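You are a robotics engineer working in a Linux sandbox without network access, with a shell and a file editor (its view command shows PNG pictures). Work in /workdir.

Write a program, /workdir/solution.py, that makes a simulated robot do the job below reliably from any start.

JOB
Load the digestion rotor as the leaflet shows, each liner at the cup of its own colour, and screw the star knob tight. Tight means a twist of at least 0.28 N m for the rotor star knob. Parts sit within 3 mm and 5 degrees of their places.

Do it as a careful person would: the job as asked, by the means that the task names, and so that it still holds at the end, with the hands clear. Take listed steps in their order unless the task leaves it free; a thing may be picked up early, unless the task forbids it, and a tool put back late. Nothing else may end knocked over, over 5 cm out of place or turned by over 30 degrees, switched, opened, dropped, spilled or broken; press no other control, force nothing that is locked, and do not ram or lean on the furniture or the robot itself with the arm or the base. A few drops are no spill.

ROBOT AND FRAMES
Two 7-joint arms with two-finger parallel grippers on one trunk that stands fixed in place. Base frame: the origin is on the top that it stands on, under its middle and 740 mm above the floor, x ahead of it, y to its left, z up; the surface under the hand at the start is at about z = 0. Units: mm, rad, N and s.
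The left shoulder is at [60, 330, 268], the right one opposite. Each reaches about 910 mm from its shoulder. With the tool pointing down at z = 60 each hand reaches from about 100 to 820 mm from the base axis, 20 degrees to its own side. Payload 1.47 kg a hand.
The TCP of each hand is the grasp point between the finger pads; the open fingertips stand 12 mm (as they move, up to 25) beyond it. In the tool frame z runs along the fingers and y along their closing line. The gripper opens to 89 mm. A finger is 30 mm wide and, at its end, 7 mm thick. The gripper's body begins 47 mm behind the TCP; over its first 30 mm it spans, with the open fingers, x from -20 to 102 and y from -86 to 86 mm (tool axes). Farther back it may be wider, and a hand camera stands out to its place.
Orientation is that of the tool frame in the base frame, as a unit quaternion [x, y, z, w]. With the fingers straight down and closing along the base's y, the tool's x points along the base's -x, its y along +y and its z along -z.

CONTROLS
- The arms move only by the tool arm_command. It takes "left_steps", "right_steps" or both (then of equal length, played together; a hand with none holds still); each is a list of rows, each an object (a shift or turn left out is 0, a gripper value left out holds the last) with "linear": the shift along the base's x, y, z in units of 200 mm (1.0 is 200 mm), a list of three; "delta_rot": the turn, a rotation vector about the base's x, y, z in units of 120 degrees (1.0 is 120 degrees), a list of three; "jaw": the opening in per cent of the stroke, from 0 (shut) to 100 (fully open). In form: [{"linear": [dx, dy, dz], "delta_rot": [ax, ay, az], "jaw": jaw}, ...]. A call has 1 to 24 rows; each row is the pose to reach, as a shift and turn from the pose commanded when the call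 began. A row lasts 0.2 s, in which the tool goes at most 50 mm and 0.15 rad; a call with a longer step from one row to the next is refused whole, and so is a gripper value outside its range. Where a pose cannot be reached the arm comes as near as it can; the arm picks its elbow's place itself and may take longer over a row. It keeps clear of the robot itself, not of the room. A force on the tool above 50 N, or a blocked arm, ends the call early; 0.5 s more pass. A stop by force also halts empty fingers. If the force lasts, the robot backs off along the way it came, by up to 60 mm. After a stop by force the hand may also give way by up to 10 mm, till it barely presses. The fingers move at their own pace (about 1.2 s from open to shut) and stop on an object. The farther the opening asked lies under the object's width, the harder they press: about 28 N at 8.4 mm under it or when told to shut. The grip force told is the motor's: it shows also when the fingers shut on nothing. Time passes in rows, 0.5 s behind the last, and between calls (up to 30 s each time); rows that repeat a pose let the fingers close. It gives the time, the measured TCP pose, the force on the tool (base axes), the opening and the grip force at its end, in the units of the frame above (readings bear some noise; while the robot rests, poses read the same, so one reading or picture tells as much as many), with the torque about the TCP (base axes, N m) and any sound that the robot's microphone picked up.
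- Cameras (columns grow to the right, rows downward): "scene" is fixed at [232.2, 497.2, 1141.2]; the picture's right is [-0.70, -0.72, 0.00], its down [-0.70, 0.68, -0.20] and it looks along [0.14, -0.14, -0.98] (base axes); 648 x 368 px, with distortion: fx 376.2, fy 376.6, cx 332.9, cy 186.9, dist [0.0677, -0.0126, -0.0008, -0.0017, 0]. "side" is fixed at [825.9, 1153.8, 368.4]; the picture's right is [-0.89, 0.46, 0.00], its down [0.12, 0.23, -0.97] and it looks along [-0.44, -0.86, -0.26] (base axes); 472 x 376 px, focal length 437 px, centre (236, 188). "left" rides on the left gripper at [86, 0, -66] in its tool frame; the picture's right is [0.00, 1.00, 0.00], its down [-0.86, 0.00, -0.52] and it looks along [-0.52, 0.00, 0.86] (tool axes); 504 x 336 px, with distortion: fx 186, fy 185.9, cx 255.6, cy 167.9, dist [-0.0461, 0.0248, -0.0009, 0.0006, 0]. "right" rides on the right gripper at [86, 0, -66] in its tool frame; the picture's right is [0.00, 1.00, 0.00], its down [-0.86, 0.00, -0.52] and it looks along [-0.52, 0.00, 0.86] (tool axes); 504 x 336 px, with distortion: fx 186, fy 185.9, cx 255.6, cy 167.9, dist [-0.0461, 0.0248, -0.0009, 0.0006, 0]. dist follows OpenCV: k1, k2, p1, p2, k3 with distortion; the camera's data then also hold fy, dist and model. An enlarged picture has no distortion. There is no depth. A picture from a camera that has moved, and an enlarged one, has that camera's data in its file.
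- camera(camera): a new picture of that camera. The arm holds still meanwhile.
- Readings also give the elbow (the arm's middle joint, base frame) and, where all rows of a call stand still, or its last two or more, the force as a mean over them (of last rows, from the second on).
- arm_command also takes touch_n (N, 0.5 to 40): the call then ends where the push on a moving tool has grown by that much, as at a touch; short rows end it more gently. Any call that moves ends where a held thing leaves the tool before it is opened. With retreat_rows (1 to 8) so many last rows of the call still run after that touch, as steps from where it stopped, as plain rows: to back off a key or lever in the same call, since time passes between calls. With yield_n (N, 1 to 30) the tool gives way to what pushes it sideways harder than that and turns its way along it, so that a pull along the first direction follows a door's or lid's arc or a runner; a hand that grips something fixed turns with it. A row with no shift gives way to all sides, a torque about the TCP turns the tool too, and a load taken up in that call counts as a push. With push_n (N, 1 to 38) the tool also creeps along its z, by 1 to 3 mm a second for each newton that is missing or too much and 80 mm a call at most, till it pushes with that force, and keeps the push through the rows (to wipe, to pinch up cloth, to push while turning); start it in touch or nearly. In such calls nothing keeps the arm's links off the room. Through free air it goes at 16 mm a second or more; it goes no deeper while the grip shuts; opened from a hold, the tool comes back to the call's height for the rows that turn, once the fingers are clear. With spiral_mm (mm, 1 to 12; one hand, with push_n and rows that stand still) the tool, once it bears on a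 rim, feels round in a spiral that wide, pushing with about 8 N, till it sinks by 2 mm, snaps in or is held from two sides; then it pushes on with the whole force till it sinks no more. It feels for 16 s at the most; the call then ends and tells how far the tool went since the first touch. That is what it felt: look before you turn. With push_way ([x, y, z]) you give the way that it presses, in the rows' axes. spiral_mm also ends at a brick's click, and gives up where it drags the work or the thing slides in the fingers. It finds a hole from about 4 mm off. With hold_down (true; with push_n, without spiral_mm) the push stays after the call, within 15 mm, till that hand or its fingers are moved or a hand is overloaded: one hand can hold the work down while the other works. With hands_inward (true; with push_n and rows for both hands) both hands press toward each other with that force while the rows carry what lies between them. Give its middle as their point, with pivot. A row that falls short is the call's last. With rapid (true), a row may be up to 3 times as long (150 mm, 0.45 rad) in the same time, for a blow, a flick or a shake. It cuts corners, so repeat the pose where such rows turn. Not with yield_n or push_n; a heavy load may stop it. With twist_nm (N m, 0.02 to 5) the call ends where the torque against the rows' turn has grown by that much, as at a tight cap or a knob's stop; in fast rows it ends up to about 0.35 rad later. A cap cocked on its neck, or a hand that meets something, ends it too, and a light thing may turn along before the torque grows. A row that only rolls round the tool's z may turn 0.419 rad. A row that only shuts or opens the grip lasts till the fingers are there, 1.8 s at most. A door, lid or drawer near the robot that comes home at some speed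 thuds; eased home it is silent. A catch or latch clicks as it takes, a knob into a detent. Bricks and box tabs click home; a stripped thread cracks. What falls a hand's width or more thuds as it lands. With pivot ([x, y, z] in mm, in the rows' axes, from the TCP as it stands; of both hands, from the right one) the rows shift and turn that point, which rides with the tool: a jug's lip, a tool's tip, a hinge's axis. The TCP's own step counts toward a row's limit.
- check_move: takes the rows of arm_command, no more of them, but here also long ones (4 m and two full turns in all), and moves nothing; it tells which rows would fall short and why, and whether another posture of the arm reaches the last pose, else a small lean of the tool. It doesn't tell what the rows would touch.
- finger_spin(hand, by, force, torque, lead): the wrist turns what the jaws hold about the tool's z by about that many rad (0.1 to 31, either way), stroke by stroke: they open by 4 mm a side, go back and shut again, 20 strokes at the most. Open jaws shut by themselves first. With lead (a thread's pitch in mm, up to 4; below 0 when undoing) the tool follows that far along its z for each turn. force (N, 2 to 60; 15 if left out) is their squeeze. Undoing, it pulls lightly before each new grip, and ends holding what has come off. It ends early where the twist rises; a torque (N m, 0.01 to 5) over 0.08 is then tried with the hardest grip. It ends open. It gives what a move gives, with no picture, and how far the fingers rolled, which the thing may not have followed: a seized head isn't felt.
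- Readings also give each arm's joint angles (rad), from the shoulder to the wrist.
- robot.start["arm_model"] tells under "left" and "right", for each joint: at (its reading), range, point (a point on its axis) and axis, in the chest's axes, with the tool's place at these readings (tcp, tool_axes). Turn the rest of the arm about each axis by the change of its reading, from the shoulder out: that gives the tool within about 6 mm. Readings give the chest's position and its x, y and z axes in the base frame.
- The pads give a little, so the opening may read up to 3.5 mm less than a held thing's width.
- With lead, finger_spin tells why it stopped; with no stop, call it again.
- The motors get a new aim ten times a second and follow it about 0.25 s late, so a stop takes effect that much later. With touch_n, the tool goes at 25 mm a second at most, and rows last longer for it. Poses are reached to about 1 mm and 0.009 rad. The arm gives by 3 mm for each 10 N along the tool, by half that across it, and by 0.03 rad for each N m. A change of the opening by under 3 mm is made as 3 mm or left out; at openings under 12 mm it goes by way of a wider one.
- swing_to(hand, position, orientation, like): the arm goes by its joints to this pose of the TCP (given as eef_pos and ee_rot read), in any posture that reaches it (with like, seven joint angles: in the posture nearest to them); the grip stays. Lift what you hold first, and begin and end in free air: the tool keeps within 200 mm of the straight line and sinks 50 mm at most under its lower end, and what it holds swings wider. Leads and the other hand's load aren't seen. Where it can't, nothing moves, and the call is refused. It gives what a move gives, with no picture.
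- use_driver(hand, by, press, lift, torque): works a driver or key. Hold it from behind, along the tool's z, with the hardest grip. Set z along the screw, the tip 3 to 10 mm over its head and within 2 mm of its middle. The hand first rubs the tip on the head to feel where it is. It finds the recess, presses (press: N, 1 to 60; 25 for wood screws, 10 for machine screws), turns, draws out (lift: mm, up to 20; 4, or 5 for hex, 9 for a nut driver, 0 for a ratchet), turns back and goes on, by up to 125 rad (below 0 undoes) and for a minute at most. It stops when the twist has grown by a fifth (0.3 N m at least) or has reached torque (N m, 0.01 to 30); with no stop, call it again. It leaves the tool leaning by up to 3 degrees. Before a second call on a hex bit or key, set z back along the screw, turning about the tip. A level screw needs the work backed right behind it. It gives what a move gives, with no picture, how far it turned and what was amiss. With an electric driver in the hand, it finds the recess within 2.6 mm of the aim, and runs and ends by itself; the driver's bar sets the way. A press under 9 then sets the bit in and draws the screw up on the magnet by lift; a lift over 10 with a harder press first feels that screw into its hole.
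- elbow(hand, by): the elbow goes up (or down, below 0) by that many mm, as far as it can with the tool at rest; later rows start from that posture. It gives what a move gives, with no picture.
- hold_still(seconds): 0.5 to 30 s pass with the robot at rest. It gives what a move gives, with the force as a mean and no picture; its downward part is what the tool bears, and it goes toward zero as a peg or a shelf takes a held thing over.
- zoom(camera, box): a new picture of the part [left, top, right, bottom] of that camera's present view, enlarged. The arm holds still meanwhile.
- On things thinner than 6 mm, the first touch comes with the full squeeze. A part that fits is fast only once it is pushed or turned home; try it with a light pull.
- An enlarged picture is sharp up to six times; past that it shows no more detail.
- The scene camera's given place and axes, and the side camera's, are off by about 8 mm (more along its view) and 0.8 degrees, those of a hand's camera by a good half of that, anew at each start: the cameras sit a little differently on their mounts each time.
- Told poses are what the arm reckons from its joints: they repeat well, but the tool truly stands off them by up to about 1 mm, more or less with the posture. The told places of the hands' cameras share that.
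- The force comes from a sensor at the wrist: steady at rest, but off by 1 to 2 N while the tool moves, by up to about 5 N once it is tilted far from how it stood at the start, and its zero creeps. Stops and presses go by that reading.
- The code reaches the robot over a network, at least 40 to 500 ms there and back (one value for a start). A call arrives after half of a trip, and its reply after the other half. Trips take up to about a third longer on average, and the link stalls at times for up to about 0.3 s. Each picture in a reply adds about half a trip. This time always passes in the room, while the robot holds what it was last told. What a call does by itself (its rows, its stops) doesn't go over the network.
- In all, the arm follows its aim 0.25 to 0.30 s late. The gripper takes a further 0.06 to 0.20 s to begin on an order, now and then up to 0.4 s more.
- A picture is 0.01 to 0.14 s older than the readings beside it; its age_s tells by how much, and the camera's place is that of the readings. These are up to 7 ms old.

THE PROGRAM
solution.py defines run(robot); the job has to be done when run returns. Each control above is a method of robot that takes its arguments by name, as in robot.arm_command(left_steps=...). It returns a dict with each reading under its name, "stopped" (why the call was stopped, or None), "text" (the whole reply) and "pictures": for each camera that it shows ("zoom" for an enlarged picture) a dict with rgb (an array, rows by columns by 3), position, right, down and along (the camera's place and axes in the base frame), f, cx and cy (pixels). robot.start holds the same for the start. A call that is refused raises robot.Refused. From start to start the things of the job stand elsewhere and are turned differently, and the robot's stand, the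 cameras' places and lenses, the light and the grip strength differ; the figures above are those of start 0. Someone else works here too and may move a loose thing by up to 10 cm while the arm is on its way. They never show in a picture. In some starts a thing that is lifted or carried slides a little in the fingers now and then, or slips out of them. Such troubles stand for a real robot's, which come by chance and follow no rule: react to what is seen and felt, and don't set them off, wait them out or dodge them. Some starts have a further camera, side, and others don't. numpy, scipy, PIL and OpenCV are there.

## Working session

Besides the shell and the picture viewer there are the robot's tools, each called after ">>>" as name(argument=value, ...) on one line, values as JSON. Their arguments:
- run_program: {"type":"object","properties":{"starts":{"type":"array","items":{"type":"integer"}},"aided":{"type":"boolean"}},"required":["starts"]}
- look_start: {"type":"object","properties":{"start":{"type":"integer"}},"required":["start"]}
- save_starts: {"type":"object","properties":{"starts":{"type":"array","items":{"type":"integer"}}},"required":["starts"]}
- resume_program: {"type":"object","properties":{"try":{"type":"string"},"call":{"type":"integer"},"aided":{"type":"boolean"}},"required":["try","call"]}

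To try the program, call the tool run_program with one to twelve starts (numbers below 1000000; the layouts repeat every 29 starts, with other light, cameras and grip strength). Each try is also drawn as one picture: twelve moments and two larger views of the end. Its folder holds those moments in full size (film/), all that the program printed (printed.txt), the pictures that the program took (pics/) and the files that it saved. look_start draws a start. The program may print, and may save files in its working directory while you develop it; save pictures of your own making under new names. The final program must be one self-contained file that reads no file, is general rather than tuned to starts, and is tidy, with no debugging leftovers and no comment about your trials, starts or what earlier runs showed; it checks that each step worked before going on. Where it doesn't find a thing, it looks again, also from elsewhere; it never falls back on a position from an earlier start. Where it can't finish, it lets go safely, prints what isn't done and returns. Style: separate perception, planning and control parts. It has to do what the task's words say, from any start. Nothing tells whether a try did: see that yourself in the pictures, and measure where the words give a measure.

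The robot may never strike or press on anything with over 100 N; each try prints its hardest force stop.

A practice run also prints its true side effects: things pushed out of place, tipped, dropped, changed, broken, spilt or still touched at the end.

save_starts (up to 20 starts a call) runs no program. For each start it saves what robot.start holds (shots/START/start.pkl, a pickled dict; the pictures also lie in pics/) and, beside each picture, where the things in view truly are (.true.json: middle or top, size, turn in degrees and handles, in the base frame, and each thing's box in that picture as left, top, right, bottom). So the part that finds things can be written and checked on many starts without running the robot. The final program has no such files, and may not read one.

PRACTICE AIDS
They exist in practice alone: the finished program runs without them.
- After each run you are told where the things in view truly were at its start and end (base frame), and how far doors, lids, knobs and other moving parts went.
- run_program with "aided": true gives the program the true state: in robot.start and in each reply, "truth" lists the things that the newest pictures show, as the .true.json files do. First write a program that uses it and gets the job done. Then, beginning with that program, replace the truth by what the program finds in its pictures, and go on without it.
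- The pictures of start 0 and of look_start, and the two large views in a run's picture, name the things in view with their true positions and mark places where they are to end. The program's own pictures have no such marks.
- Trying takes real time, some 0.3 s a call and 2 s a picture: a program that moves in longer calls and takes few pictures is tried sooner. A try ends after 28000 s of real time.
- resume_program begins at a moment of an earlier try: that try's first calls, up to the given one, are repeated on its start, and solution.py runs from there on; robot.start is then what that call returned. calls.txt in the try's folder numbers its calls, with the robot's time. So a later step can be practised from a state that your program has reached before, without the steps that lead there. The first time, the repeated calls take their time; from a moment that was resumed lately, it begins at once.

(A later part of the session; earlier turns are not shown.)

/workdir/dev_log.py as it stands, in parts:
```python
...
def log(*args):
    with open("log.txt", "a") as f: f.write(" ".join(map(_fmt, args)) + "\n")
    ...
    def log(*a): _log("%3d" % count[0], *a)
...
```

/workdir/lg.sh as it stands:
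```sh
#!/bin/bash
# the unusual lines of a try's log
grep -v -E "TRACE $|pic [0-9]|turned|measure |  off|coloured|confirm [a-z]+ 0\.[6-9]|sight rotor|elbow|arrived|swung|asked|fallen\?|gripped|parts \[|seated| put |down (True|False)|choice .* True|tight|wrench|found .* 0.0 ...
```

>>> run_program(starts=[164,137,138,141,142,143,144,157,150,145,146,147])

```text
start 164: the program ran to its end; ended at 783 s after 513 calls; force stops 0; side effects: none; picture: runs/041_start164/film.png
truly, at the start (base frame, mm): digestion rotor middle [323.0, 187.0, 84.0], turned -141.0 degrees; pressure sleeve middle [327.0, 487.0, 42.0], turned -2.0 degrees; red banded liner middle [194.0, -88.0, 52.0], turned -62.0 degrees; liner lid middle [530.0, 206.0, 14.0], turned 97.0 degrees; pressure sleeve middle [217.0, 336.0, 42.0], turned 72.0 degrees; yellow banded liner middle [202.0, 13.0, 52.0], turned -23.0 degrees; liner lid middle [149.0, 270.0, 14.0], turned -15.0 degrees; pressure sleeve middle [437.0, 372.0, 42.0], turned -49.0 degrees; green banded liner middle [289.0, -38.0, 52.0], turned -157.0 degrees; liner lid middle [260.0, 49.0, 14.0], turned 58.0 degrees; pressure sleeve middle [627.0, 434.0, 42.0], turned -96.0 degrees; blue banded liner middle [166.0, 118.0, 52.0], turned 69.0 degrees; liner lid middle [368.0, 33.0, 14.0], turned -114.0 degrees; rotor clamping cross middle [700.0, 295.0, 15.0], turned 134.0 degrees; rotor star knob middle [110.0, 51.0, 11.0], turned -1.0 degrees; leaflet middle [513.0, -30.0, 133.0], turned -135.0 degrees
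truly, at the end (base frame, mm): digestion rotor middle [321.0, 187.0, 84.0], turned -142.0 degrees; pressure sleeve middle [314.0, 131.0, 56.0], turned 34.0 degrees; red banded liner middle [329.0, 241.0, 66.0], turned -56.0 degrees; liner lid middle [266.0, 194.0, 124.0], turned -9.0 degrees; pressure sleeve middle [377.0, 179.0, 56.0], turned 46.0 degrees; yellow banded liner middle [266.0, 194.0, 66.0], turned -120.0 degrees; liner lid middle [378.0, 179.0, 124.0], turned -16.0 degrees; pressure sleeve middle [329.0, 242.0, 56.0], turned 24.0 degrees; green banded liner middle [314.0, 131.0, 66.0], turned -166.0 degrees; liner lid middle [329.0, 242.0, 124.0], turned 121.0 degrees; pressure sleeve middle [266.0, 194.0, 56.0], turned 97.0 degrees; blue banded liner middle [378.0, 179.0, 66.0], turned 100.0 degrees; liner lid middle [314.0, 131.0, 124.0], turned -167.0 degrees; rotor clamping cross middle [322.0, 187.0, 138.0], turned 127.0 degrees; rotor star knob middle [321.0, 187.0, 164.0], turned -78.0 degrees
sleeve at the green cup: a move was stopped: stopped in row 6 (left hand): the held thing left the tool; the commanded pose is now the measured one
sleeve at the green cup: a move was stopped: stopped in row 6 (left hand): the held thing left the tool; the commanded pose is now the measured one
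The rotor is loaded and the knob tightened to 0.47 N m.
real 843 s, cpu 45 s, calls 513

start 137: the program ran to its end; ended at 921 s after 578 calls; force stops 0; side effects: none; picture: runs/041_start137/film.png
truly, at the start (base frame, mm): digestion rotor middle [330.0, -172.0, 84.0], turned -137.0 degrees; pressure sleeve middle [268.0, -365.0, 42.0], turned 110.0 degrees; red banded liner middle [557.0, -205.0, 52.0], turned 84.0 degrees; liner lid middle [294.0, 73.0, 14.0], turned 134.0 degrees; pressure sleeve middle [480.0, -125.0, 42.0], turned -70.0 degrees; yellow banded liner middle [455.0, -345.0, 52.0], turned -6.0 degrees; liner lid middle [197.0, -105.0, 14.0], turned -37.0 degrees; pressure sleeve middle [48.0, -183.0, 42.0], turned -171.0 degrees; green banded liner middle [496.0, -234.0, 52.0], turned -159.0 degrees; liner lid middle [393.0, -423.0, 14.0], turned 82.0 degrees; pressure sleeve middle [196.0, -313.0, 42.0], turned -135.0 degrees; blue banded liner middle [546.0, -466.0, 52.0], turned 145.0 degrees; liner lid middle [349.0, -475.0, 14.0], turned 99.0 degrees; rotor clamping cross middle [170.0, 108.0, 15.0], turned 49.0 degrees; rotor star knob middle [609.0, -366.0, 11.0], turned -107.0 degrees; leaflet middle [591.0, -32.0, 133.0], turned -45.0 degrees
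truly, at the end (base frame, mm): digestion rotor middle [330.0, -172.0, 84.0], turned -137.0 degrees; pressure sleeve middle [329.0, -228.0, 56.0], turned 40.0 degrees; red banded liner middle [332.0, -117.0, 66.0], turned -125.0 degrees; liner lid middle [329.0, -228.0, 124.0], turned 43.0 degrees; pressure sleeve middle [275.0, -170.0, 56.0], turned 89.0 degrees; yellow banded liner middle [275.0, -170.0, 66.0], turned 145.0 degrees; liner lid middle [274.0, -170.0, 124.0], turned -1.0 degrees; pressure sleeve middle [332.0, -116.0, 56.0], turned 157.0 degrees; green banded liner middle [329.0, -227.0, 66.0], turned 121.0 degrees; liner lid middle [386.0, -173.0, 124.0], turned 124.0 degrees; pressure sleeve middle [386.0, -173.0, 56.0], turned -106.0 degrees; blue banded liner middle [386.0, -173.0, 66.0], turned -172.0 degrees; liner lid middle [332.0, -116.0, 124.0], turned 167.0 degrees; rotor clamping cross middle [330.0, -172.0, 138.0], turned 43.0 degrees; rotor star knob middle [330.0, -172.0, 164.0], turned -73.0 degrees
sleeve at the green cup: the part stopped 5 mm short of its seat
liner at the red cup: a move was stopped: stopped in row 6 (right hand): the held thing left the tool; the commanded pose is now the measured one
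liner at the blue cup: the part sat off its place
The rotor is loaded and the knob tightened to 0.43 N m.
real 974 s, cpu 57 s, calls 578

start 138: the program ran to its end; ended at 844 s after 483 calls; force stops 0; side effects: none; picture: runs/041_start138/film.png
truly, at the start (base frame, mm): digestion rotor middle [302.0, 165.0, 84.0], turned -130.0 degrees; pressure sleeve middle [502.0, 366.0, 42.0], turned -24.0 degrees; red banded liner middle [112.0, -46.0, 52.0], turned 135.0 degrees; liner lid middle [638.0, 314.0, 14.0], turned 20.0 degrees; pressure sleeve middle [404.0, 59.0, 42.0], turned -46.0 degrees; yellow banded liner middle [131.0, 136.0, 52.0], turned 179.0 degrees; liner lid middle [381.0, 388.0, 14.0], turned 87.0 degrees; pressure sleeve middle [289.0, 459.0, 42.0], turned -160.0 degrees; green banded liner middle [210.0, -20.0, 52.0], turned 154.0 degrees; liner lid middle [347.0, 10.0, 14.0], turned -16.0 degrees; pressure sleeve middle [394.0, 292.0, 42.0], turned -116.0 degrees; blue banded liner middle [49.0, 115.0, 52.0], turned -179.0 degrees; liner lid middle [217.0, 298.0, 14.0], turned 103.0 degrees; rotor clamping cross middle [601.0, 457.0, 15.0], turned -27.0 degrees; rotor star knob middle [163.0, -95.0, 11.0], turned -150.0 degrees; leaflet middle [500.0, -54.0, 133.0], turned -135.0 degrees
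truly, at the end (base frame, mm): digestion rotor middle [302.0, 164.0, 84.0], turned -131.0 degrees; pressure sleeve middle [298.0, 220.0, 56.0], turned 71.0 degrees; red banded liner middle [298.0, 220.0, 66.0], turned -101.0 degrees; liner lid middle [246.0, 159.0, 124.0], turned -83.0 degrees; pressure sleeve middle [246.0, 159.0, 56.0], turned 158.0 degrees; yellow banded liner middle [246.0, 159.0, 66.0], turned 115.0 degrees; liner lid middle [307.0, 109.0, 124.0], turned 31.0 degrees; pressure sleeve middle [306.0, 109.0, 56.0], turned 118.0 degrees; green banded liner middle [306.0, 109.0, 66.0], turned 169.0 degrees; liner lid middle [298.0, 220.0, 124.0], turned 108.0 degrees; pressure sleeve middle [358.0, 169.0, 56.0], turned -143.0 degrees; blue banded liner middle [358.0, 169.0, 66.0], turned -115.0 degrees; liner lid middle [358.0, 168.0, 124.0], turned 56.0 degrees; rotor clamping cross middle [302.0, 164.0, 138.0], turned -41.0 degrees; rotor star knob middle [302.0, 164.0, 164.0], turned -102.0 degrees
liner at the green cup: a move was stopped: stopped in row 5 (left hand): the held thing left the tool; the commanded pose is now the measured one
lid at the green cup: the part is no longer where it was
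The rotor is loaded and the knob tightened to 0.46 N m.
real 855 s, cpu 37 s, calls 483

start 141: the program ran to its end; ended at 738 s after 467 calls; force stops 0; side effects: none; picture: runs/041_start141/film.png
truly, at the start (base frame, mm): digestion rotor middle [365.0, 160.0, 84.0], turned 127.0 degrees; pressure sleeve middle [342.0, 377.0, 42.0], turned -62.0 degrees; red banded liner middle [341.0, -144.0, 52.0], turned 20.0 degrees; liner lid middle [689.0, 361.0, 14.0], turned 139.0 degrees; pressure sleeve middle [426.0, 494.0, 42.0], turned -92.0 degrees; yellow banded liner middle [281.0, 40.0, 52.0], turned 148.0 degrees; liner lid middle [286.0, 291.0, 14.0], turned -121.0 degrees; pressure sleeve middle [523.0, 250.0, 42.0], turned -79.0 degrees; green banded liner middle [297.0, -28.0, 52.0], turned -84.0 degrees; liner lid middle [203.0, 112.0, 14.0], turned -121.0 degrees; pressure sleeve middle [447.0, 295.0, 42.0], turned 105.0 degrees; blue banded liner middle [91.0, 163.0, 52.0], turned -121.0 degrees; liner lid middle [156.0, 48.0, 14.0], turned 158.0 degrees; rotor clamping cross middle [552.0, 559.0, 15.0], turned -153.0 degrees; rotor star knob middle [227.0, -136.0, 11.0], turned -41.0 degrees; leaflet middle [556.0, 23.0, 133.0], turned -132.0 degrees
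truly, at the end (base frame, mm): digestion rotor middle [364.0, 160.0, 84.0], turned 126.0 degrees; pressure sleeve middle [309.0, 168.0, 56.0], turned 130.0 degrees; red banded liner middle [419.0, 151.0, 66.0], turned 129.0 degrees; liner lid middle [309.0, 168.0, 124.0], turned 30.0 degrees; pressure sleeve middle [356.0, 103.0, 56.0], turned 148.0 degrees; yellow banded liner middle [373.0, 215.0, 66.0], turned -103.0 degrees; liner lid middle [356.0, 104.0, 124.0], turned -149.0 degrees; pressure sleeve middle [419.0, 151.0, 56.0], turned -77.0 degrees; green banded liner middle [309.0, 168.0, 66.0], turned 178.0 degrees; liner lid middle [373.0, 215.0, 124.0], turned -39.0 degrees; pressure sleeve middle [373.0, 215.0, 56.0], turned -175.0 degrees; blue banded liner middle [356.0, 104.0, 66.0], turned -122.0 degrees; liner lid middle [420.0, 151.0, 124.0], turned 150.0 degrees; rotor clamping cross middle [365.0, 159.0, 138.0], turned 126.0 degrees; rotor star knob middle [364.0, 160.0, 164.0], turned 29.0 degrees
lid at the blue cup: the part is no longer where it was
knob: the hand fell short of its goal
The rotor is loaded and the knob tightened to 0.44 N m.
real 799 s, cpu 44 s, calls 467

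start 142: the program ran to its end; ended at 845 s after 468 calls; force stops 0; side effects: none; picture: runs/041_start142/film.png
truly, at the start (base frame, mm): digestion rotor middle [347.0, 205.0, 84.0], turned -138.0 degrees; pressure sleeve middle [417.0, 359.0, 42.0], turned 106.0 degrees; red banded liner middle [281.0, 8.0, 52.0], turned 160.0 degrees; liner lid middle [417.0, 61.0, 14.0], turned -7.0 degrees; pressure sleeve middle [606.0, 304.0, 42.0], turned 138.0 degrees; yellow banded liner middle [226.0, 106.0, 52.0], turned -30.0 degrees; liner lid middle [374.0, 572.0, 14.0], turned 148.0 degrees; pressure sleeve middle [482.0, 466.0, 42.0], turned -90.0 degrees; green banded liner middle [328.0, -35.0, 52.0], turned -136.0 degrees; liner lid middle [499.0, 272.0, 14.0], turned -93.0 degrees; pressure sleeve middle [183.0, 338.0, 42.0], turned 82.0 degrees; blue banded liner middle [144.0, 52.0, 52.0], turned 30.0 degrees; liner lid middle [129.0, -21.0, 14.0], turned 157.0 degrees; rotor clamping cross middle [618.0, 451.0, 15.0], turned 46.0 degrees; rotor star knob middle [65.0, -58.0, 11.0], turned -27.0 degrees; leaflet middle [544.0, -19.0, 133.0], turned -134.0 degrees
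truly, at the end (base frame, mm): digestion rotor middle [345.0, 205.0, 84.0], turned -140.0 degrees; pressure sleeve middle [350.0, 261.0, 56.0], turned -170.0 degrees; red banded liner middle [351.0, 261.0, 66.0], turned -85.0 degrees; liner lid middle [350.0, 261.0, 124.0], turned -3.0 degrees; pressure sleeve middle [340.0, 149.0, 56.0], turned 43.0 degrees; yellow banded liner middle [289.0, 209.0, 66.0], turned -127.0 degrees; liner lid middle [340.0, 149.0, 124.0], turned 62.0 degrees; pressure sleeve middle [289.0, 210.0, 56.0], turned 105.0 degrees; green banded liner middle [340.0, 149.0, 66.0], turned -144.0 degrees; liner lid middle [401.0, 200.0, 124.0], turned -98.0 degrees; pressure sleeve middle [401.0, 200.0, 56.0], turned 57.0 degrees; blue banded liner middle [401.0, 200.0, 66.0], turned 82.0 degrees; liner lid middle [289.0, 210.0, 124.0], turned 62.0 degrees; rotor clamping cross middle [345.0, 205.0, 138.0], turned 40.0 degrees; rotor star knob middle [345.0, 205.0, 164.0], turned 42.0 degrees
The rotor is loaded and the knob tightened to 0.44 N m.
real 881 s, cpu 34 s, calls 468

start 143: the program ran to its end; ended at 759 s after 477 calls; force stops 0; side effects: none; picture: runs/041_start143/film.png
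truly, at the start (base frame, mm): digestion rotor middle [258.0, 253.0, 84.0], turned -42.0 degrees; pressure sleeve middle [475.0, 236.0, 42.0], turned -29.0 degrees; red banded liner middle [205.0, -140.0, 52.0], turned -137.0 degrees; liner lid middle [282.0, 81.0, 14.0], turned -112.0 degrees; pressure sleeve middle [451.0, 405.0, 42.0], turned 83.0 degrees; yellow banded liner middle [180.0, 106.0, 52.0], turned 103.0 degrees; liner lid middle [367.0, 159.0, 14.0], turned -73.0 degrees; pressure sleeve middle [587.0, 252.0, 42.0], turned -141.0 degrees; green banded liner middle [314.0, 14.0, 52.0], turned -71.0 degrees; liner lid middle [458.0, 311.0, 14.0], turned 124.0 degrees; pressure sleeve middle [611.0, 354.0, 42.0], turned -98.0 degrees; blue banded liner middle [62.0, 128.0, 52.0], turned 32.0 degrees; liner lid middle [445.0, 144.0, 14.0], turned -45.0 degrees; rotor clamping cross middle [554.0, 476.0, 15.0], turned 56.0 degrees; rotor star knob middle [207.0, -59.0, 11.0], turned 123.0 degrees; leaflet middle [550.0, -21.0, 133.0], turned -136.0 degrees
truly, at the end (base frame, mm): digestion rotor middle [258.0, 253.0, 84.0], turned -57.0 degrees; pressure sleeve middle [313.0, 241.0, 56.0], turned -31.0 degrees; red banded liner middle [203.0, 265.0, 66.0], turned 50.0 degrees; liner lid middle [246.0, 199.0, 124.0], turned -115.0 degrees; pressure sleeve middle [203.0, 264.0, 56.0], turned -40.0 degrees; yellow banded liner middle [246.0, 199.0, 66.0], turned 89.0 degrees; liner lid middle [203.0, 265.0, 124.0], turned -155.0 degrees; pressure sleeve middle [270.0, 308.0, 56.0], turned -84.0 degrees; green banded liner middle [313.0, 241.0, 66.0], turned -52.0 degrees; liner lid middle [270.0, 308.0, 124.0], turned 122.0 degrees; pressure sleeve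 middle [246.0, 199.0, 56.0], turned 169.0 degrees; blue banded liner middle [270.0, 308.0, 66.0], turned 174.0 degrees; liner lid middle [314.0, 241.0, 124.0], turned -47.0 degrees; rotor clamping cross middle [258.0, 253.0, 138.0], turned 33.0 degrees; rotor star knob middle [258.0, 253.0, 164.0], turned -174.0 degrees
The rotor is loaded and the knob tightened to 0.50 N m.
real 902 s, cpu 53 s, calls 477

start 144: the program ran to its end; ended at 744 s after 457 calls; force stops 0; side effects: none; picture: runs/041_start144/film.png
truly, at the start (base frame, mm): digestion rotor middle [320.0, 174.0, 84.0], turned -133.0 degrees; pressure sleeve middle [633.0, 272.0, 42.0], turned 23.0 degrees; red banded liner middle [314.0, -170.0, 52.0], turned -180.0 degrees; liner lid middle [424.0, 506.0, 14.0], turned -124.0 degrees; pressure sleeve middle [756.0, 370.0, 42.0], turned -79.0 degrees; yellow banded liner middle [271.0, 30.0, 52.0], turned 149.0 degrees; liner lid middle [507.0, 144.0, 14.0], turned -133.0 degrees; pressure sleeve middle [403.0, 399.0, 42.0], turned 42.0 degrees; green banded liner middle [309.0, -44.0, 52.0], turned -79.0 degrees; liner lid middle [320.0, 402.0, 14.0], turned -43.0 degrees; pressure sleeve middle [529.0, 325.0, 42.0], turned -169.0 degrees; blue banded liner middle [106.0, 97.0, 52.0], turned -79.0 degrees; liner lid middle [183.0, 289.0, 14.0], turned 115.0 degrees; rotor clamping cross middle [616.0, 570.0, 15.0], turned -138.0 degrees; rotor star knob middle [206.0, -122.0, 11.0], turned 117.0 degrees; leaflet middle [577.0, 12.0, 133.0], turned -135.0 degrees
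truly, at the end (base frame, mm): digestion rotor middle [320.0, 174.0, 84.0], turned -133.0 degrees; pressure sleeve middle [318.0, 229.0, 56.0], turned 106.0 degrees; red banded liner middle [318.0, 229.0, 66.0], turned -166.0 degrees; liner lid middle [265.0, 171.0, 124.0], turned 109.0 degrees; pressure sleeve middle [377.0, 176.0, 56.0], turned 144.0 degrees; yellow banded liner middle [265.0, 171.0, 66.0], turned 59.0 degrees; liner lid middle [323.0, 117.0, 124.0], turned 170.0 degrees; pressure sleeve middle [265.0, 172.0, 56.0], turned -117.0 degrees; green banded liner middle [323.0, 117.0, 66.0], turned -79.0 degrees; liner lid middle [318.0, 229.0, 124.0], turned -21.0 degrees; pressure sleeve middle [322.0, 117.0, 56.0], turned 104.0 degrees; blue banded liner middle [377.0, 176.0, 66.0], turned -25.0 degrees; liner lid middle [377.0, 176.0, 124.0], turned 87.0 degrees; rotor clamping cross middle [321.0, 174.0, 138.0], turned 137.0 degrees; rotor star knob middle [320.0, 174.0, 164.0], turned 161.0 degrees
The rotor is loaded and the knob tightened to 0.45 N m.
real 825 s, cpu 37 s, calls 457

start 157: the program ran to its end; ended at 716 s after 444 calls; force stops 0; side effects: none; picture: runs/041_start157/film.png
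truly, at the start (base frame, mm): digestion rotor middle [253.0, 204.0, 84.0], turned -66.0 degrees; pressure sleeve middle [377.0, 88.0, 42.0], turned 38.0 degrees; red banded liner middle [162.0, -63.0, 52.0], turned -68.0 degrees; liner lid middle [370.0, 355.0, 14.0], turned 99.0 degrees; pressure sleeve middle [446.0, 234.0, 42.0], turned -117.0 degrees; yellow banded liner middle [196.0, -14.0, 52.0], turned 60.0 degrees; liner lid middle [563.0, 280.0, 14.0], turned 94.0 degrees; pressure sleeve middle [471.0, 166.0, 42.0], turned 122.0 degrees; green banded liner middle [322.0, -31.0, 52.0], turned -64.0 degrees; liner lid middle [192.0, 413.0, 14.0], turned -52.0 degrees; pressure sleeve middle [450.0, 445.0, 42.0], turned -35.0 degrees; blue banded liner middle [252.0, -96.0, 52.0], turned -78.0 degrees; liner lid middle [86.0, 147.0, 14.0], turned -91.0 degrees; rotor clamping cross middle [606.0, 464.0, 15.0], turned -144.0 degrees; rotor star knob middle [35.0, -132.0, 11.0], turned -67.0 degrees; leaflet middle [511.0, -62.0, 133.0], turned -135.0 degrees
truly, at the end (base frame, mm): digestion rotor middle [253.0, 204.0, 84.0], turned -66.0 degrees; pressure sleeve middle [274.0, 257.0, 56.0], turned 128.0 degrees; red banded liner middle [202.0, 224.0, 66.0], turned -16.0 degrees; liner lid middle [202.0, 224.0, 124.0], turned -21.0 degrees; pressure sleeve middle [234.0, 152.0, 56.0], turned 162.0 degrees; yellow banded liner middle [234.0, 152.0, 66.0], turned 57.0 degrees; liner lid middle [274.0, 256.0, 124.0], turned 104.0 degrees; pressure sleeve middle [306.0, 184.0, 56.0], turned 111.0 degrees; green banded liner middle [305.0, 184.0, 66.0], turned -33.0 degrees; liner lid middle [306.0, 184.0, 124.0], turned -113.0 degrees; pressure sleeve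 middle [202.0, 224.0, 56.0], turned -166.0 degrees; blue banded liner middle [274.0, 257.0, 66.0], turned 22.0 degrees; liner lid middle [234.0, 151.0, 124.0], turned -61.0 degrees; rotor clamping cross middle [254.0, 203.0, 138.0], turned -156.0 degrees; rotor star knob middle [253.0, 204.0, 164.0], turned 136.0 degrees
The rotor is loaded and the knob tightened to 0.46 N m.
real 851 s, cpu 63 s, calls 444

start 150: the program ran to its end; ended at 952 s after 488 calls; force stops 0; side effects: none; picture: runs/041_start150/film.png
truly, at the start (base frame, mm): digestion rotor middle [273.0, 273.0, 84.0], turned -37.0 degrees; pressure sleeve middle [444.0, 191.0, 42.0], turned -41.0 degrees; red banded liner middle [299.0, -135.0, 52.0], turned 17.0 degrees; liner lid middle [495.0, 394.0, 14.0], turned 142.0 degrees; pressure sleeve middle [394.0, 420.0, 42.0], turned -157.0 degrees; yellow banded liner middle [230.0, 16.0, 52.0], turned -136.0 degrees; liner lid middle [414.0, 100.0, 14.0], turned 135.0 degrees; pressure sleeve middle [476.0, 303.0, 42.0], turned -126.0 degrees; green banded liner middle [341.0, 24.0, 52.0], turned 2.0 degrees; liner lid middle [366.0, 147.0, 14.0], turned -35.0 degrees; pressure sleeve middle [736.0, 240.0, 42.0], turned 134.0 degrees; blue banded liner middle [182.0, -25.0, 52.0], turned 49.0 degrees; liner lid middle [117.0, 193.0, 14.0], turned -104.0 degrees; rotor clamping cross middle [760.0, 418.0, 15.0], turned 116.0 degrees; rotor star knob middle [162.0, -134.0, 11.0], turned 6.0 degrees; leaflet middle [547.0, 14.0, 133.0], turned -137.0 degrees
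truly, at the end (base frame, mm): digestion rotor middle [272.0, 272.0, 84.0], turned -38.0 degrees; pressure sleeve middle [266.0, 328.0, 56.0], turned 36.0 degrees; red banded liner middle [217.0, 265.0, 66.0], turned -135.0 degrees; liner lid middle [265.0, 329.0, 124.0], turned 169.0 degrees; pressure sleeve middle [328.0, 279.0, 56.0], turned -168.0 degrees; yellow banded liner middle [279.0, 218.0, 66.0], turned -132.0 degrees; liner lid middle [217.0, 265.0, 124.0], turned 42.0 degrees; pressure sleeve middle [279.0, 217.0, 56.0], turned 149.0 degrees; green banded liner middle [328.0, 278.0, 66.0], turned 42.0 degrees; liner lid middle [280.0, 217.0, 124.0], turned -51.0 degrees; pressure sleeve middle [217.0, 265.0, 56.0], turned -90.0 degrees; blue banded liner middle [266.0, 328.0, 66.0], turned -144.0 degrees; liner lid middle [328.0, 279.0, 124.0], turned -57.0 degrees; rotor clamping cross middle [273.0, 273.0, 138.0], turned -128.0 degrees; rotor star knob middle [272.0, 272.0, 164.0], turned 97.0 degrees
liner at the red cup: a move was stopped: stopped in row 4 (left hand): the held thing left the tool; the commanded pose is now the measured one
lid at the red cup: the part is no longer where it was
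The rotor is loaded and the knob tightened to 0.44 N m.
real 960 s, cpu 65 s, calls 488

start 145: the program ran to its end; ended at 856 s after 456 calls; force stops 0; side effects: none; picture: runs/041_start145/film.png
truly, at the start (base frame, mm): digestion rotor middle [406.0, 163.0, 84.0], turned 47.0 degrees; pressure sleeve middle [552.0, 249.0, 42.0], turned -98.0 degrees; red banded liner middle [303.0, 27.0, 52.0], turned 50.0 degrees; liner lid middle [488.0, 283.0, 14.0], turned -3.0 degrees; pressure sleeve middle [302.0, 374.0, 42.0], turned -142.0 degrees; yellow banded liner middle [229.0, 87.0, 52.0], turned -11.0 degrees; liner lid middle [419.0, 478.0, 14.0], turned 6.0 degrees; pressure sleeve middle [450.0, 351.0, 42.0], turned -161.0 degrees; green banded liner middle [277.0, -40.0, 52.0], turned -52.0 degrees; liner lid middle [206.0, 327.0, 14.0], turned 115.0 degrees; pressure sleeve middle [725.0, 315.0, 42.0], turned -88.0 degrees; blue banded liner middle [143.0, 120.0, 52.0], turned 31.0 degrees; liner lid middle [280.0, 224.0, 14.0], turned 34.0 degrees; rotor clamping cross middle [706.0, 495.0, 15.0], turned 27.0 degrees; rotor star knob middle [183.0, -108.0, 11.0], turned 150.0 degrees; leaflet middle [552.0, -7.0, 133.0], turned -137.0 degrees
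truly, at the end (base frame, mm): digestion rotor middle [406.0, 162.0, 84.0], turned 47.0 degrees; pressure sleeve middle [350.0, 160.0, 56.0], turned 135.0 degrees; red banded liner middle [408.0, 106.0, 66.0], turned 51.0 degrees; liner lid middle [350.0, 160.0, 124.0], turned 157.0 degrees; pressure sleeve middle [408.0, 106.0, 56.0], turned 151.0 degrees; yellow banded liner middle [462.0, 164.0, 66.0], turned 25.0 degrees; liner lid middle [404.0, 218.0, 124.0], turned 28.0 degrees; pressure sleeve middle [404.0, 218.0, 56.0], turned -65.0 degrees; green banded liner middle [404.0, 218.0, 66.0], turned 69.0 degrees; liner lid middle [463.0, 164.0, 124.0], turned 98.0 degrees; pressure sleeve middle [462.0, 164.0, 56.0], turned -115.0 degrees; blue banded liner middle [350.0, 160.0, 66.0], turned -39.0 degrees; liner lid middle [409.0, 106.0, 124.0], turned 77.0 degrees; rotor clamping cross middle [406.0, 162.0, 138.0], turned -43.0 degrees; rotor star knob middle [406.0, 162.0, 164.0], turned -147.0 degrees
lid at the blue cup: a move was stopped: stopped in row 9 (left hand): the held thing left the tool; the commanded pose is now the measured one
The rotor is loaded and the knob tightened to 0.45 N m.
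real 857 s, cpu 35 s, calls 456

start 146: the program ran to its end; ended at 831 s after 495 calls; force stops 0; side effects: none; picture: runs/041_start146/film.png
truly, at the start (base frame, mm): digestion rotor middle [336.0, 193.0, 84.0], turned -132.0 degrees; pressure sleeve middle [496.0, 238.0, 42.0], turned -4.0 degrees; red banded liner middle [236.0, -89.0, 52.0], turned 44.0 degrees; liner lid middle [356.0, 376.0, 14.0], turned 165.0 degrees; pressure sleeve middle [533.0, 303.0, 42.0], turned -30.0 degrees; yellow banded liner middle [215.0, 96.0, 52.0], turned -148.0 degrees; liner lid middle [438.0, 307.0, 14.0], turned -30.0 degrees; pressure sleeve middle [542.0, 187.0, 42.0], turned 139.0 degrees; green banded liner middle [123.0, 57.0, 52.0], turned -40.0 degrees; liner lid middle [390.0, 59.0, 14.0], turned 121.0 degrees; pressure sleeve middle [337.0, 451.0, 42.0], turned -69.0 degrees; blue banded liner middle [114.0, 133.0, 52.0], turned -116.0 degrees; liner lid middle [153.0, 222.0, 14.0], turned 66.0 degrees; rotor clamping cross middle [479.0, 631.0, 15.0], turned 141.0 degrees; rotor star knob middle [241.0, 17.0, 11.0], turned 155.0 degrees; leaflet middle [546.0, -8.0, 133.0], turned -135.0 degrees
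truly, at the end (base frame, mm): digestion rotor middle [332.0, 192.0, 84.0], turned -136.0 degrees; pressure sleeve middle [331.0, 136.0, 56.0], turned -45.0 degrees; red banded liner middle [333.0, 248.0, 66.0], turned 73.0 degrees; liner lid middle [332.0, 136.0, 124.0], turned 113.0 degrees; pressure sleeve middle [276.0, 193.0, 56.0], turned 169.0 degrees; yellow banded liner middle [276.0, 193.0, 66.0], turned 121.0 degrees; liner lid middle [333.0, 249.0, 124.0], turned -5.0 degrees; pressure sleeve middle [388.0, 192.0, 56.0], turned 154.0 degrees; green banded liner middle [332.0, 136.0, 66.0], turned -21.0 degrees; liner lid middle [276.0, 193.0, 124.0], turned 0.0 degrees; pressure sleeve middle [333.0, 248.0, 56.0], turned -20.0 degrees; blue banded liner middle [388.0, 192.0, 66.0], turned -68.0 degrees; liner lid middle [388.0, 192.0, 124.0], turned 85.0 degrees; rotor clamping cross middle [333.0, 192.0, 138.0], turned 44.0 degrees; rotor star knob middle [332.0, 192.0, 164.0], turned -140.0 degrees
sleeve at the blue cup: a move was stopped: stopped in row 7 (left hand): the held thing left the tool; the commanded pose is now the measured one
lid at the red cup: the part is no longer where it was
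lid at the red cup: a move was stopped: stopped in row 6 (left hand): the held thing left the tool; the commanded pose is now the measured one
The rotor is loaded and the knob tightened to 0.46 N m.
real 881 s, cpu 44 s, calls 495

start 147: the program ran to its end; ended at 799 s after 468 calls; force stops 0; side effects: none; picture: runs/041_start147/film.png
truly, at the start (base frame, mm): digestion rotor middle [339.0, 198.0, 84.0], turned -135.0 degrees; pressure sleeve middle [267.0, 48.0, 42.0], turned 168.0 degrees; red banded liner middle [271.0, -95.0, 52.0], turned 158.0 degrees; liner lid middle [272.0, 341.0, 14.0], turned 38.0 degrees; pressure sleeve middle [301.0, 503.0, 42.0], turned -25.0 degrees; yellow banded liner middle [217.0, 104.0, 52.0], turned -4.0 degrees; liner lid middle [507.0, 274.0, 14.0], turned 132.0 degrees; pressure sleeve middle [445.0, 303.0, 42.0], turned -81.0 degrees; green banded liner middle [317.0, -45.0, 52.0], turned 24.0 degrees; liner lid middle [163.0, 254.0, 14.0], turned -144.0 degrees; pressure sleeve middle [526.0, 426.0, 42.0], turned 159.0 degrees; blue banded liner middle [106.0, 193.0, 52.0], turned -5.0 degrees; liner lid middle [24.0, -95.0, 14.0], turned 34.0 degrees; rotor clamping cross middle [721.0, 415.0, 15.0], turned 31.0 degrees; rotor star knob middle [142.0, -45.0, 11.0], turned -79.0 degrees; leaflet middle [558.0, 2.0, 133.0], turned -134.0 degrees
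truly, at the end (base frame, mm): digestion rotor middle [338.0, 197.0, 84.0], turned -136.0 degrees; pressure sleeve middle [339.0, 254.0, 56.0], turned -83.0 degrees; red banded liner middle [339.0, 254.0, 66.0], turned -101.0 degrees; liner lid middle [338.0, 141.0, 124.0], turned 7.0 degrees; pressure sleeve middle [338.0, 142.0, 56.0], turned -146.0 degrees; yellow banded liner middle [282.0, 198.0, 66.0], turned -99.0 degrees; liner lid middle [282.0, 198.0, 124.0], turned 11.0 degrees; pressure sleeve middle [395.0, 196.0, 56.0], turned -112.0 degrees; green banded liner middle [338.0, 141.0, 66.0], turned 22.0 degrees; liner lid middle [395.0, 196.0, 124.0], turned -125.0 degrees; pressure sleeve middle [282.0, 198.0, 56.0], turned -1.0 degrees; blue banded liner middle [395.0, 196.0, 66.0], turned 46.0 degrees; liner lid middle [340.0, 254.0, 124.0], turned 153.0 degrees; rotor clamping cross middle [339.0, 197.0, 138.0], turned 44.0 degrees; rotor star knob middle [338.0, 197.0, 164.0], turned -64.0 degrees
lid at the yellow cup: the part is no longer where it was
The rotor is loaded and the knob tightened to 0.45 N m.
real 834 s, cpu 36 s, calls 468
```

```bash
cd /workdir && for s in 137 141; do echo == $s; ./lg.sh runs/041_start$s 200; done; echo; grep -E "tight|turned|wrench" runs/041_start143/log.txt | cut -c1-200 | tail -8; grep -h "tight " runs/04[01]_start*/log.txt | cut -c1-140
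```

```text
== 137
 12 calibration right [ 1.82 -1.1  -0.87] [ 1.12 -1.59 -4.77] 0.25 [0.92 0.88 0.88 0.82]
 87 PRINT sleeve at the green cup: the part stopped 5 mm short of its seat
 93 set down sleeve [243.29 -18.15   0.  ] 0.00 [  1.04 362.48  72.9    0.01  -0.     0.18   0.  ]
 99   down [ 0.11  1.04 -1.18] [-0.1  0.2  0.2] [ 0.67  0.03  0.38  2.46 -0.03  0.81  0.02]
229     [call 229 arm_command] stopped in row 6 (right hand): the held thing left the tool; the commanded pose is now the measured one 
229 PRINT liner at the red cup: a move was stopped: stopped in row 6 (right hand): the held thing left the tool; the commanded pose is now the measured one
229 lost at [ 555.64 -207.07  121.2 ] 21.70
235 found liner [ 461.24 -222.75   16.  ] 90.00 0.89 red True True 0.00
242 review fallen liner [ 462.86 -223.91   19.02] [ 1.62 -1.15  3.02] 90.47 0.90
242 choice right -24.35 False
246 review fallen liner [ 463.95 -221.61   17.24] [ 1.1   2.3  -1.78] 89.86 0.81
246 pick liner red [ 515.32 -213.53   17.11] moved [ 1.1   2.3  -1.78] 0.81 [  0.26 408.59  32.89  -0.11  -0.     0.52   0.  ]
255 set down liner [ 475.58 -290.59   16.  ] 90.00 [ -0.03 385.07  33.91   1.08  -0.     0.54  -0.  ]
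257 held 0.60 shift [-0.31  0.01  0.18] turn [ 0.   -0.49 -0.  ] gap 31.60
260   down [0.38 0.04 0.42] [-0.1 -0.2  0.2] [ 0.14  0.33  0.02  2.25 -0.5   0.98 -0.51]
267 found liner [ 449.09 -336.27   16.  ] 90.00 0.85 red True True 0.00
267 choice right 5.70 False
271 review fallen liner [ 449.6  -334.82   17.24] [0.51 1.46 1.24] 91.20 0.90
271 pick liner red [ 475.3  -289.63   18.34] moved [0.51 1.46 1.24] 0.90 [ -0.12 369.4   30.51   1.17  -0.    -0.26   0.  ]
280 set down liner [ 475.58 -290.59    0.  ] 0.00 [  0.13 418.65  97.64   1.44  -0.     1.34   0.  ]
285   down [ 0.28 -0.    0.77] [-0.5  0.1  0. ] [ 0.45  0.67  0.21  1.89 -0.99  1.77 -0.41]
344 PRINT liner at the blue cup: the part sat off its place
492   twisted [-0.12 -1.73  8.55] [1.7 6.1 3.4]
495 knob off axis [  0.01  -0.23 161.16]
496 knob off axis [ -0.03  -0.32 161.3 ]
570 knob off axis [  0.13   0.57 153.5 ]
== 141
 11 calibration left [-3.19 -3.   -2.09] [-0.66 -1.03 -4.98] 0.18 [0.91 0.92 0.91 0.89]
287 confirm lid 0.02 [2.5 4.5 0. ] 1.00
287 PRINT lid at the blue cup: the part is no longer where it was
290 gone lid [154.42  48.16   0.  ] 0.02
291 found lid [112.64  13.1   13.99] 0.00 0.92 None True True 
378   twisted [0.27 0.44 8.69] [6.  4.9 2.1]
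380 PRINT knob: the hand fell short of its goal
383 knob off axis [  0.41   0.72 160.63]
384 knob off axis [  0.45   0.7  160.71]
459 knob off axis [ -0.14   0.06 153.31]

402   turned 3.77 3.77 6.30 [ 0.13 -0.22  1.02] 42.00 [-0.8 -5.1  0.1] [ 0.03 -0.16 -0.03] -0.03
407   turned 2.42 2.42 6.88 [ 0.13  0.28 -0.01] 42.00 [0.2 4.9 0.2] [0.03 0.17 0.05] 0.05
408   turned 1.35 1.34 7.20 [0.53 0.18 0.01] 42.00 [5.5 1.2 0.1] [ 0.42  0.01 -0.03] -0.03
413   turned 2.42 2.42 7.78 [ 0.23 -0.52  0.19] 42.00 [ 0.4 -4.4  0.1] [-0.04 -0.09 -0.03] -0.03
414   turned 1.35 1.35 8.10 [ 0.13 -0.42  0.01] 42.00 [-0.3 -5.1  0.1] [-0.13 -0.29 -0.03] -0.03
419   turned 2.42 0.65 8.26 [ 0.13 -0.22  0.37] 41.50 [ 4.  -1.6  0. ] [ 0.44  0.46 -0.02] -0.02
466   tight 0.50 47 [ 0.08  0.12  0.35  0.41  0.12  0.07 -0.12  0.45  0.16  0.36  0.6   0.65  0.55  0.72]
469 PRINT The rotor is loaded and the knob tightened to 0.50 N m.
463   tight 0.44 29 [0.11 0.16 0.21 0.39 0.29 0.37 0.37 0.33 0.49 0.22 0.38 0.56 0.51 0.6 ]
445   tight 0.45 29 [0.31 0.25 0.36 0.4  0.21 0.45 0.48 0.52 0.42 0.31 0.36 0.38 0.52 0.67]
458   tight 0.43 39 [0.42 0.16 0.37 0.2  0.23 0.1  0.19 0.32 0.38 0.41 0.56 0.48 0.49 0.4 ]
444   tight 0.44 23 [0.26 0.27 0.26 0.3  0.32 0.33 0.26 0.35 0.42 0.42 0.47 0.45 0.53 0.44]
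533   tight 0.44 22 [0.25 0.26 0.19 0.33 0.35 0.28 0.4  0.41 0.42 0.34 0.45 0.33 0.53 0.57]
567   tight 0.43 20 [0.22 0.26 0.23 0.28 0.32 0.29 0.34 0.29 0.41 0.45 0.36 0.51 0.48 0.53]
473   tight 0.46 25 [0.29 0.26 0.22 0.27 0.23 0.38 0.32 0.33 0.44 0.46 0.52 0.41 0.51 0.58]
456   tight 0.44 21 [0.22 0.28 0.16 0.32 0.34 0.25 0.39 0.37 0.36 0.45 0.41 0.46 0.48 0.53]
458   tight 0.44 26 [0.34 0.16 0.31 0.36 0.32 0.28 0.28 0.44 0.45 0.53 0.42 0.27 0.4  0.55]
466   tight 0.50 47 [ 0.08  0.12  0.35  0.41  0.12  0.07 -0.12  0.45  0.16  0.36  0.6   0.65  0.55  0.72]
446   tight 0.45 26 [0.21 0.15 0.3  0.35 0.37 0.38 0.2  0.42 0.43 0.26 0.26 0.59 0.56 0.63]
446   tight 0.45 21 [0.24 0.26 0.21 0.3  0.34 0.3  0.39 0.41 0.37 0.35 0.39 0.47 0.55 0.59]
484   tight 0.46 31 [0.33 0.22 0.38 0.44 0.47 0.38 0.08 0.51 0.17 0.3  0.59 0.63 0.51 0.48]
458   tight 0.45 28 [0.33 0.3  0.31 0.35 0.32 0.38 0.34 0.35 0.44 0.48 0.4  0.44 0.48 0.56]
477   tight 0.44 22 [0.15 0.28 0.23 0.22 0.23 0.3  0.27 0.48 0.38 0.35 0.44 0.49 0.48 0.47]
433   tight 0.46 25 [0.23 0.33 0.22 0.39 0.33 0.3  0.33 0.46 0.42 0.41 0.41 0.46 0.46 0.59]
502   tight 0.47 28 [0.21 0.32 0.34 0.41 0.39 0.19 0.26 0.35 0.43 0.51 0.48 0.45 0.48 0.57]
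```

```bash
cd /workdir && cat > slips.sh <<'E'
for d in "$@"; do if [ -f $d/log.txt ] && grep -q "lost at" $d/log.txt; then echo "== $d"; grep -n -E "lost at" $d/log.txt | while IFS=: read n rest; do sed -n "1,${n}p" $d/log.txt | grep -E " pick " | tail -1 | cut -c1-60; echo "$rest"; sed -n "${n},\$p" $d/log.txt | grep -E "found .* 0\.[6-9][0-9] " | head -1; done; fi; done
E
chmod +x slips.sh; ./slips.sh runs/041_start*
```

```text
== runs/041_start137
220 pick liner red [ 557.31 -206.07    0.  ] moved [-0.14 -0
229 lost at [ 555.64 -207.07  121.2 ] 21.70
235 found liner [ 461.24 -222.75   16.  ] 90.00 0.89 red True True 0.00
== runs/041_start138
189 pick liner green [208.97 -20.03   0.  ] moved [-1.2  -0.
198 lost at [208.56 -19.68 120.21] 22.10
201 found liner [208.13 -17.65  52.05] 0.00 0.87 green True True 
== runs/041_start145
219 pick lid None [487.6  282.83   0.  ] moved [-0.82 -0.79 
229 lost at [457.48 243.29 221.72] 7.60
232 found lid [481.19 260.8   13.96] 0.00 0.88 None True True 
== runs/041_start146
128 pick sleeve None [540.99 187.35   0.  ] moved [-0.09  0.
140 lost at [390.91 195.57  71.65] 30.00
275 found lid [505.67 295.8   14.12] 0.00 0.94 None True True 
278 pick lid None [506.   296.22   0.  ] moved [ 0.34  0.41 
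287 lost at [505.9  296.39 120.42] 7.50
290 found lid [483.46 292.63  13.89] 0.00 0.92 None True True 
== runs/041_start150
153 pick liner red [ 298.67 -136.01    0.  ] moved [-1.69 -3
162 lost at [ 297.45 -136.38  114.94] 22.10
165 found liner [ 296.24 -133.11   51.99] 0.00 0.85 red True True 
== runs/041_start164
 88 pick sleeve None [327.07 486.33   0.  ] moved [ 2.63 -1.
 97 lost at [326.67 485.52 121.13] 29.60
100 found sleeve [326.22 484.56  41.78] 0.00 0.95 None True True 
103 pick sleeve None [325.85 483.67   0.  ] moved [-0.37 -0.
113 lost at [341.75 455.81 222.95] 29.60
119 found sleeve [368.35 431.66  20.  ] 90.00 0.83 None True True 0.00
```

```bash
cd /workdir && cat dev_exp.py; sed -n 415,424p runs/041_start143/calls.txt; grep -n -E "^ *(37[0-9]|38[0-9]) " runs/041_start141/log.txt | cut -c1-420; grep -E "^ *(7[0-9]|8[0-9]|33[0-9]|34[0-9]|35[0-9]) " runs/041_start137/log.txt | grep -v "pic " | cut -c1-170
```

```text
import pickle
np.set_printoptions(precision=2, suppress=True, linewidth=200)
def log(*a): pass
def debug_picture(*a): pass
def revive(robot, n):
    s = pickle.load(open('/workdir/shots/%d/start.pkl' % n, 'rb'))
    class R:
        Refused = robot.Refused
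        start = s
        def __getattr__(self, k):
            def call(**a):
                r = getattr(robot, k)(**a)
                if False:
                    side = a.get("hand") or ("left" if "left_steps" in a else "right")
                    print("   ", k, side, np.array(r[side + "_joint angles"]), np.array(r[side + "_eef_pos"]).round(), np.array(r[side + "_elbow"]).round(), r.get("stopped"), r["time"])
                return r
            return call
    b = Bench(R())
    for h in b.hands: h.reading = robot.start
    return b
def run(robot):
    import re
    b = revive(robot, 19)
    for hand in b.hands:
        hand.set_gap(54)
        sign = 1 if hand.side == "left" else -1
        hand.swing([straight(hand.tool, hand.tool.raised(max(1, 400 - hand.tool.p[2])))])
        hand.swing([polar_leg(hand.arm, polar(hand.arm, hand.tool), np.array([-0.3 * sign, 260, 400, 0, 0, 0, 0]))])
        for z in (45, 94, 130):
            line = []
            for angle in np.arange(-1.8, 1.81, 0.2):
                rs = np.linspace(112, 70, 22)
                tools = [Pose(hand.arm.shoulder * [1, 1, 0] + radius * toward(angle) + z * UP, tool_turn(angle, np.radians(35))) for radius in rs]
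                first = tools[0].shifted(80 * toward(angle))
                text = robot.check_move(**{hand.side + "_steps": hand.rows([first.raised(150), first] + tools)})["text"]
                m = re.search(r"fall short: row (\d+).*?\(row \d+: ([^;]*);", text)
                k = int(m.group(1)) - 3 if m else 22
                r = level_distance(tools[max(k - 1, 0)].place(hand_skin(54)), hand.arm.shoulder).min()
                line.append("%.0f%s" % (r, m.group(2)[0] if m else "-") if k > 0 else "x")
            print(hand.side, z, " ".join(line))
415 690.8 s arm_command
416 693.4 s arm_command
417 694.7 s arm_command
418 696.1 s arm_command
419 699.0 s arm_command
420 699.9 s arm_command
421 700.8 s arm_command
422 701.7 s arm_command
423 702.6 s arm_command
424 703.5 s arm_command
390:371 arrived left [ 0.23 -0.41  0.25  2.42  0.11  1.13  0.68]
391:372 held 0.94 shift [-0.23  0.14  0.6 ] turn [-0.    0.02  0.1 ] gap 41.60
392:372    pic 97
393:372 measure rotor 0.81 shift [-0.07 -0.36 -0.04] top [-0.07 -0.36 -0.04] tilt 0.00
394:372    pic 98
395:374 held 0.94 shift [ 0.18 -0.16 -0.2 ] turn [-0.03  0.03  0.06] gap 41.60
396:374    pic 99
397:374 measure rotor 0.79 shift [ 0.02  0.07 -0.02] top [ 0.02  0.07 -0.02] tilt 0.00
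398:374    pic 100
399:374   off [ 0.53 -0.48 48.6 ] 0.25 [ 0.23 -0.42  0.25  2.43  0.11  1.12  0.68]
400:377     [call 377 arm_command] stopped in row 9 (left hand): the force on the tool changed by as much as was asked; the commanded pose now lies on the row's line, as far along as the tool got 
401:377   down True short 0.69 [0.57 0.64 9.49] [ 3.3  0.6 -2.1] 41.60
402:378   twisted [0.27 0.44 8.69] [6.  4.9 2.1]
403:380 TRACE 
404:380 PRINT knob: the hand fell short of its goal
405:383 knob off axis [  0.41   0.72 160.63]
406:383 measure knob 0.86 [-1.08  0.21 -1.07] 160.63 0.58
407:383    pic 101
408:383   coloured True
409:383   seated knob [ 0.77 -0.3   7.63] 0.00
410:384 knob off axis [  0.45   0.7  160.71]
411:384 measure knob 0.87 [ 0.04 -0.02  0.08] 160.71 0.58
412:384    pic 102
413:384   coloured True
414:384 wrench 4.40 160.71
415:388     [call 388 elbow] None 
416:388 arrived left [ 0.1  -0.47  0.35  2.36  0.17  1.22  1.88]
 71 confirm sleeve 0.78 [ 0.67 -0.83 -0.33] 1.00
 73 confirm sleeve 0.79 [ 0.23 -0.58 -0.33] 1.00
 74 gripped 39.10 22.8 [-0.2  0.3  0.4]
 76 put sleeve at the green cup 13.61 [  0.36 286.72  80.24  -1.35   0.     0.17  -0.  ]
 78     [call 78 elbow] None 
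 78 arrived right [-0.21 -0.65  0.36  2.5   0.38  1.37  0.95]
 79 held 0.79 shift [-0.08 -0.31 -0.38] turn [-0.04 -0.02 -0.  ] gap 39.10
 79 measure rotor 0.82 shift [-1.38  0.98 -0.16] top [-1.38  0.98 -0.16] tilt 0.00
 81 held 0.83 shift [0.39 0.08 0.13] turn [-0.01 -0.24 -0.  ] gap 39.10
 81 measure rotor 0.82 shift [0.03 0.03 0.15] top [0.03 0.03 0.15] tilt 0.00
 81   off [-0.42  0.02 57.51] 0.30 [-0.19 -0.52  0.45  2.75  0.46  0.99  0.92]
 84     [call 84 arm_command] stopped in row 9 (right hand): the force on the tool changed by as much as was asked; the commanded pose now lies on the row's line, as far 
 85     [call 85 arm_command] stopped in row 3 (right hand): the force on the tool changed by as much as was asked; the commanded pose now lies on the row's line, as far 
 86     [call 86 arm_command] stopped in row 4 (right hand): the force on the tool changed by as much as was asked; the commanded pose now lies on the row's line, as far 
 86   down True short 5.01 [-0.26  0.03  5.01] [-2.7  2.   1.8] 39.10
 87 TRACE 
 87 PRINT sleeve at the green cup: the part stopped 5 mm short of its seat
331   down False short 0.11 [-0.21  0.66 25.3 ] [-0.4 -0.5 -0.7] 31.60
334 measure liner 0.93 shift [1.02 0.17 0.34] top [ 0.95 -0.01  0.34] tilt 0.37
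334   coloured True
334   seated liner at the blue cup [2.6  2.51 1.65] 0.37
336 arrived right [ 0.24 -0.39  0.17  2.23  0.07  1.3  -0.04]
340 confirm liner 0.82 [1.03 0.06 0.03] 0.71
342 gripped 31.60 22.8 [-0.5 -0.6 -0.2]
344 TRACE 
344 PRINT liner at the blue cup: the part sat off its place
345 put liner at the blue cup 16.80 [  0.45 360.28 125.43   0.13  -0.01   0.02   0.  ]
346 arrived right [ 0.27 -0.4   0.15  2.24  0.06  1.31 -0.19]
347 held 0.77 shift [-0.78 -0.25 -2.77] turn [-0.14  0.34 -0.  ] gap 31.30
347 measure rotor 0.82 shift [ 0.15  0.44 -0.2 ] top [ 0.15  0.44 -0.2 ] tilt 0.00
349 held 0.77 shift [-0.24 -0.39 -0.15] turn [ 0.02  0.02 -0.  ] gap 31.30
349 measure sleeve 0.91 shift [0.21 0.36 0.39] top [-0.26  0.48  0.39] tilt 0.52
349   off [ -1.15  -1.43 118.06] 0.10 [ 0.27 -0.38  0.16  2.35  0.06  1.17 -0.18]
351 held 0.79 shift [-0.29  0.4   0.2 ] turn [ 0.05  0.16 -0.  ] gap 31.30
351 measure sleeve 0.89 shift [0.31 0.75 0.39] top [-0.3   0.77  0.39] tilt 0.62
351   off [  0.46  -0.44 119.96] 0.25 [ 0.27 -0.37  0.16  2.34  0.06  1.18 -0.18]
354     [call 354 arm_command] stopped in row 15 (right hand): the force on the tool changed by as much as was asked; the commanded pose now lies on the row's line, as fa
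354   down True short 0.75 [0.8  0.02 0.75] [-0.4 -0.7  0.2] 31.30
357 measure liner 0.94 shift [-1.02  0.06  0.55] top [-1.09  0.24  0.55] tilt 0.17
357   coloured True
357   seated liner at the blue cup [0.63 1.72 1.54] 0.17
357 choice right 14.80 True
```

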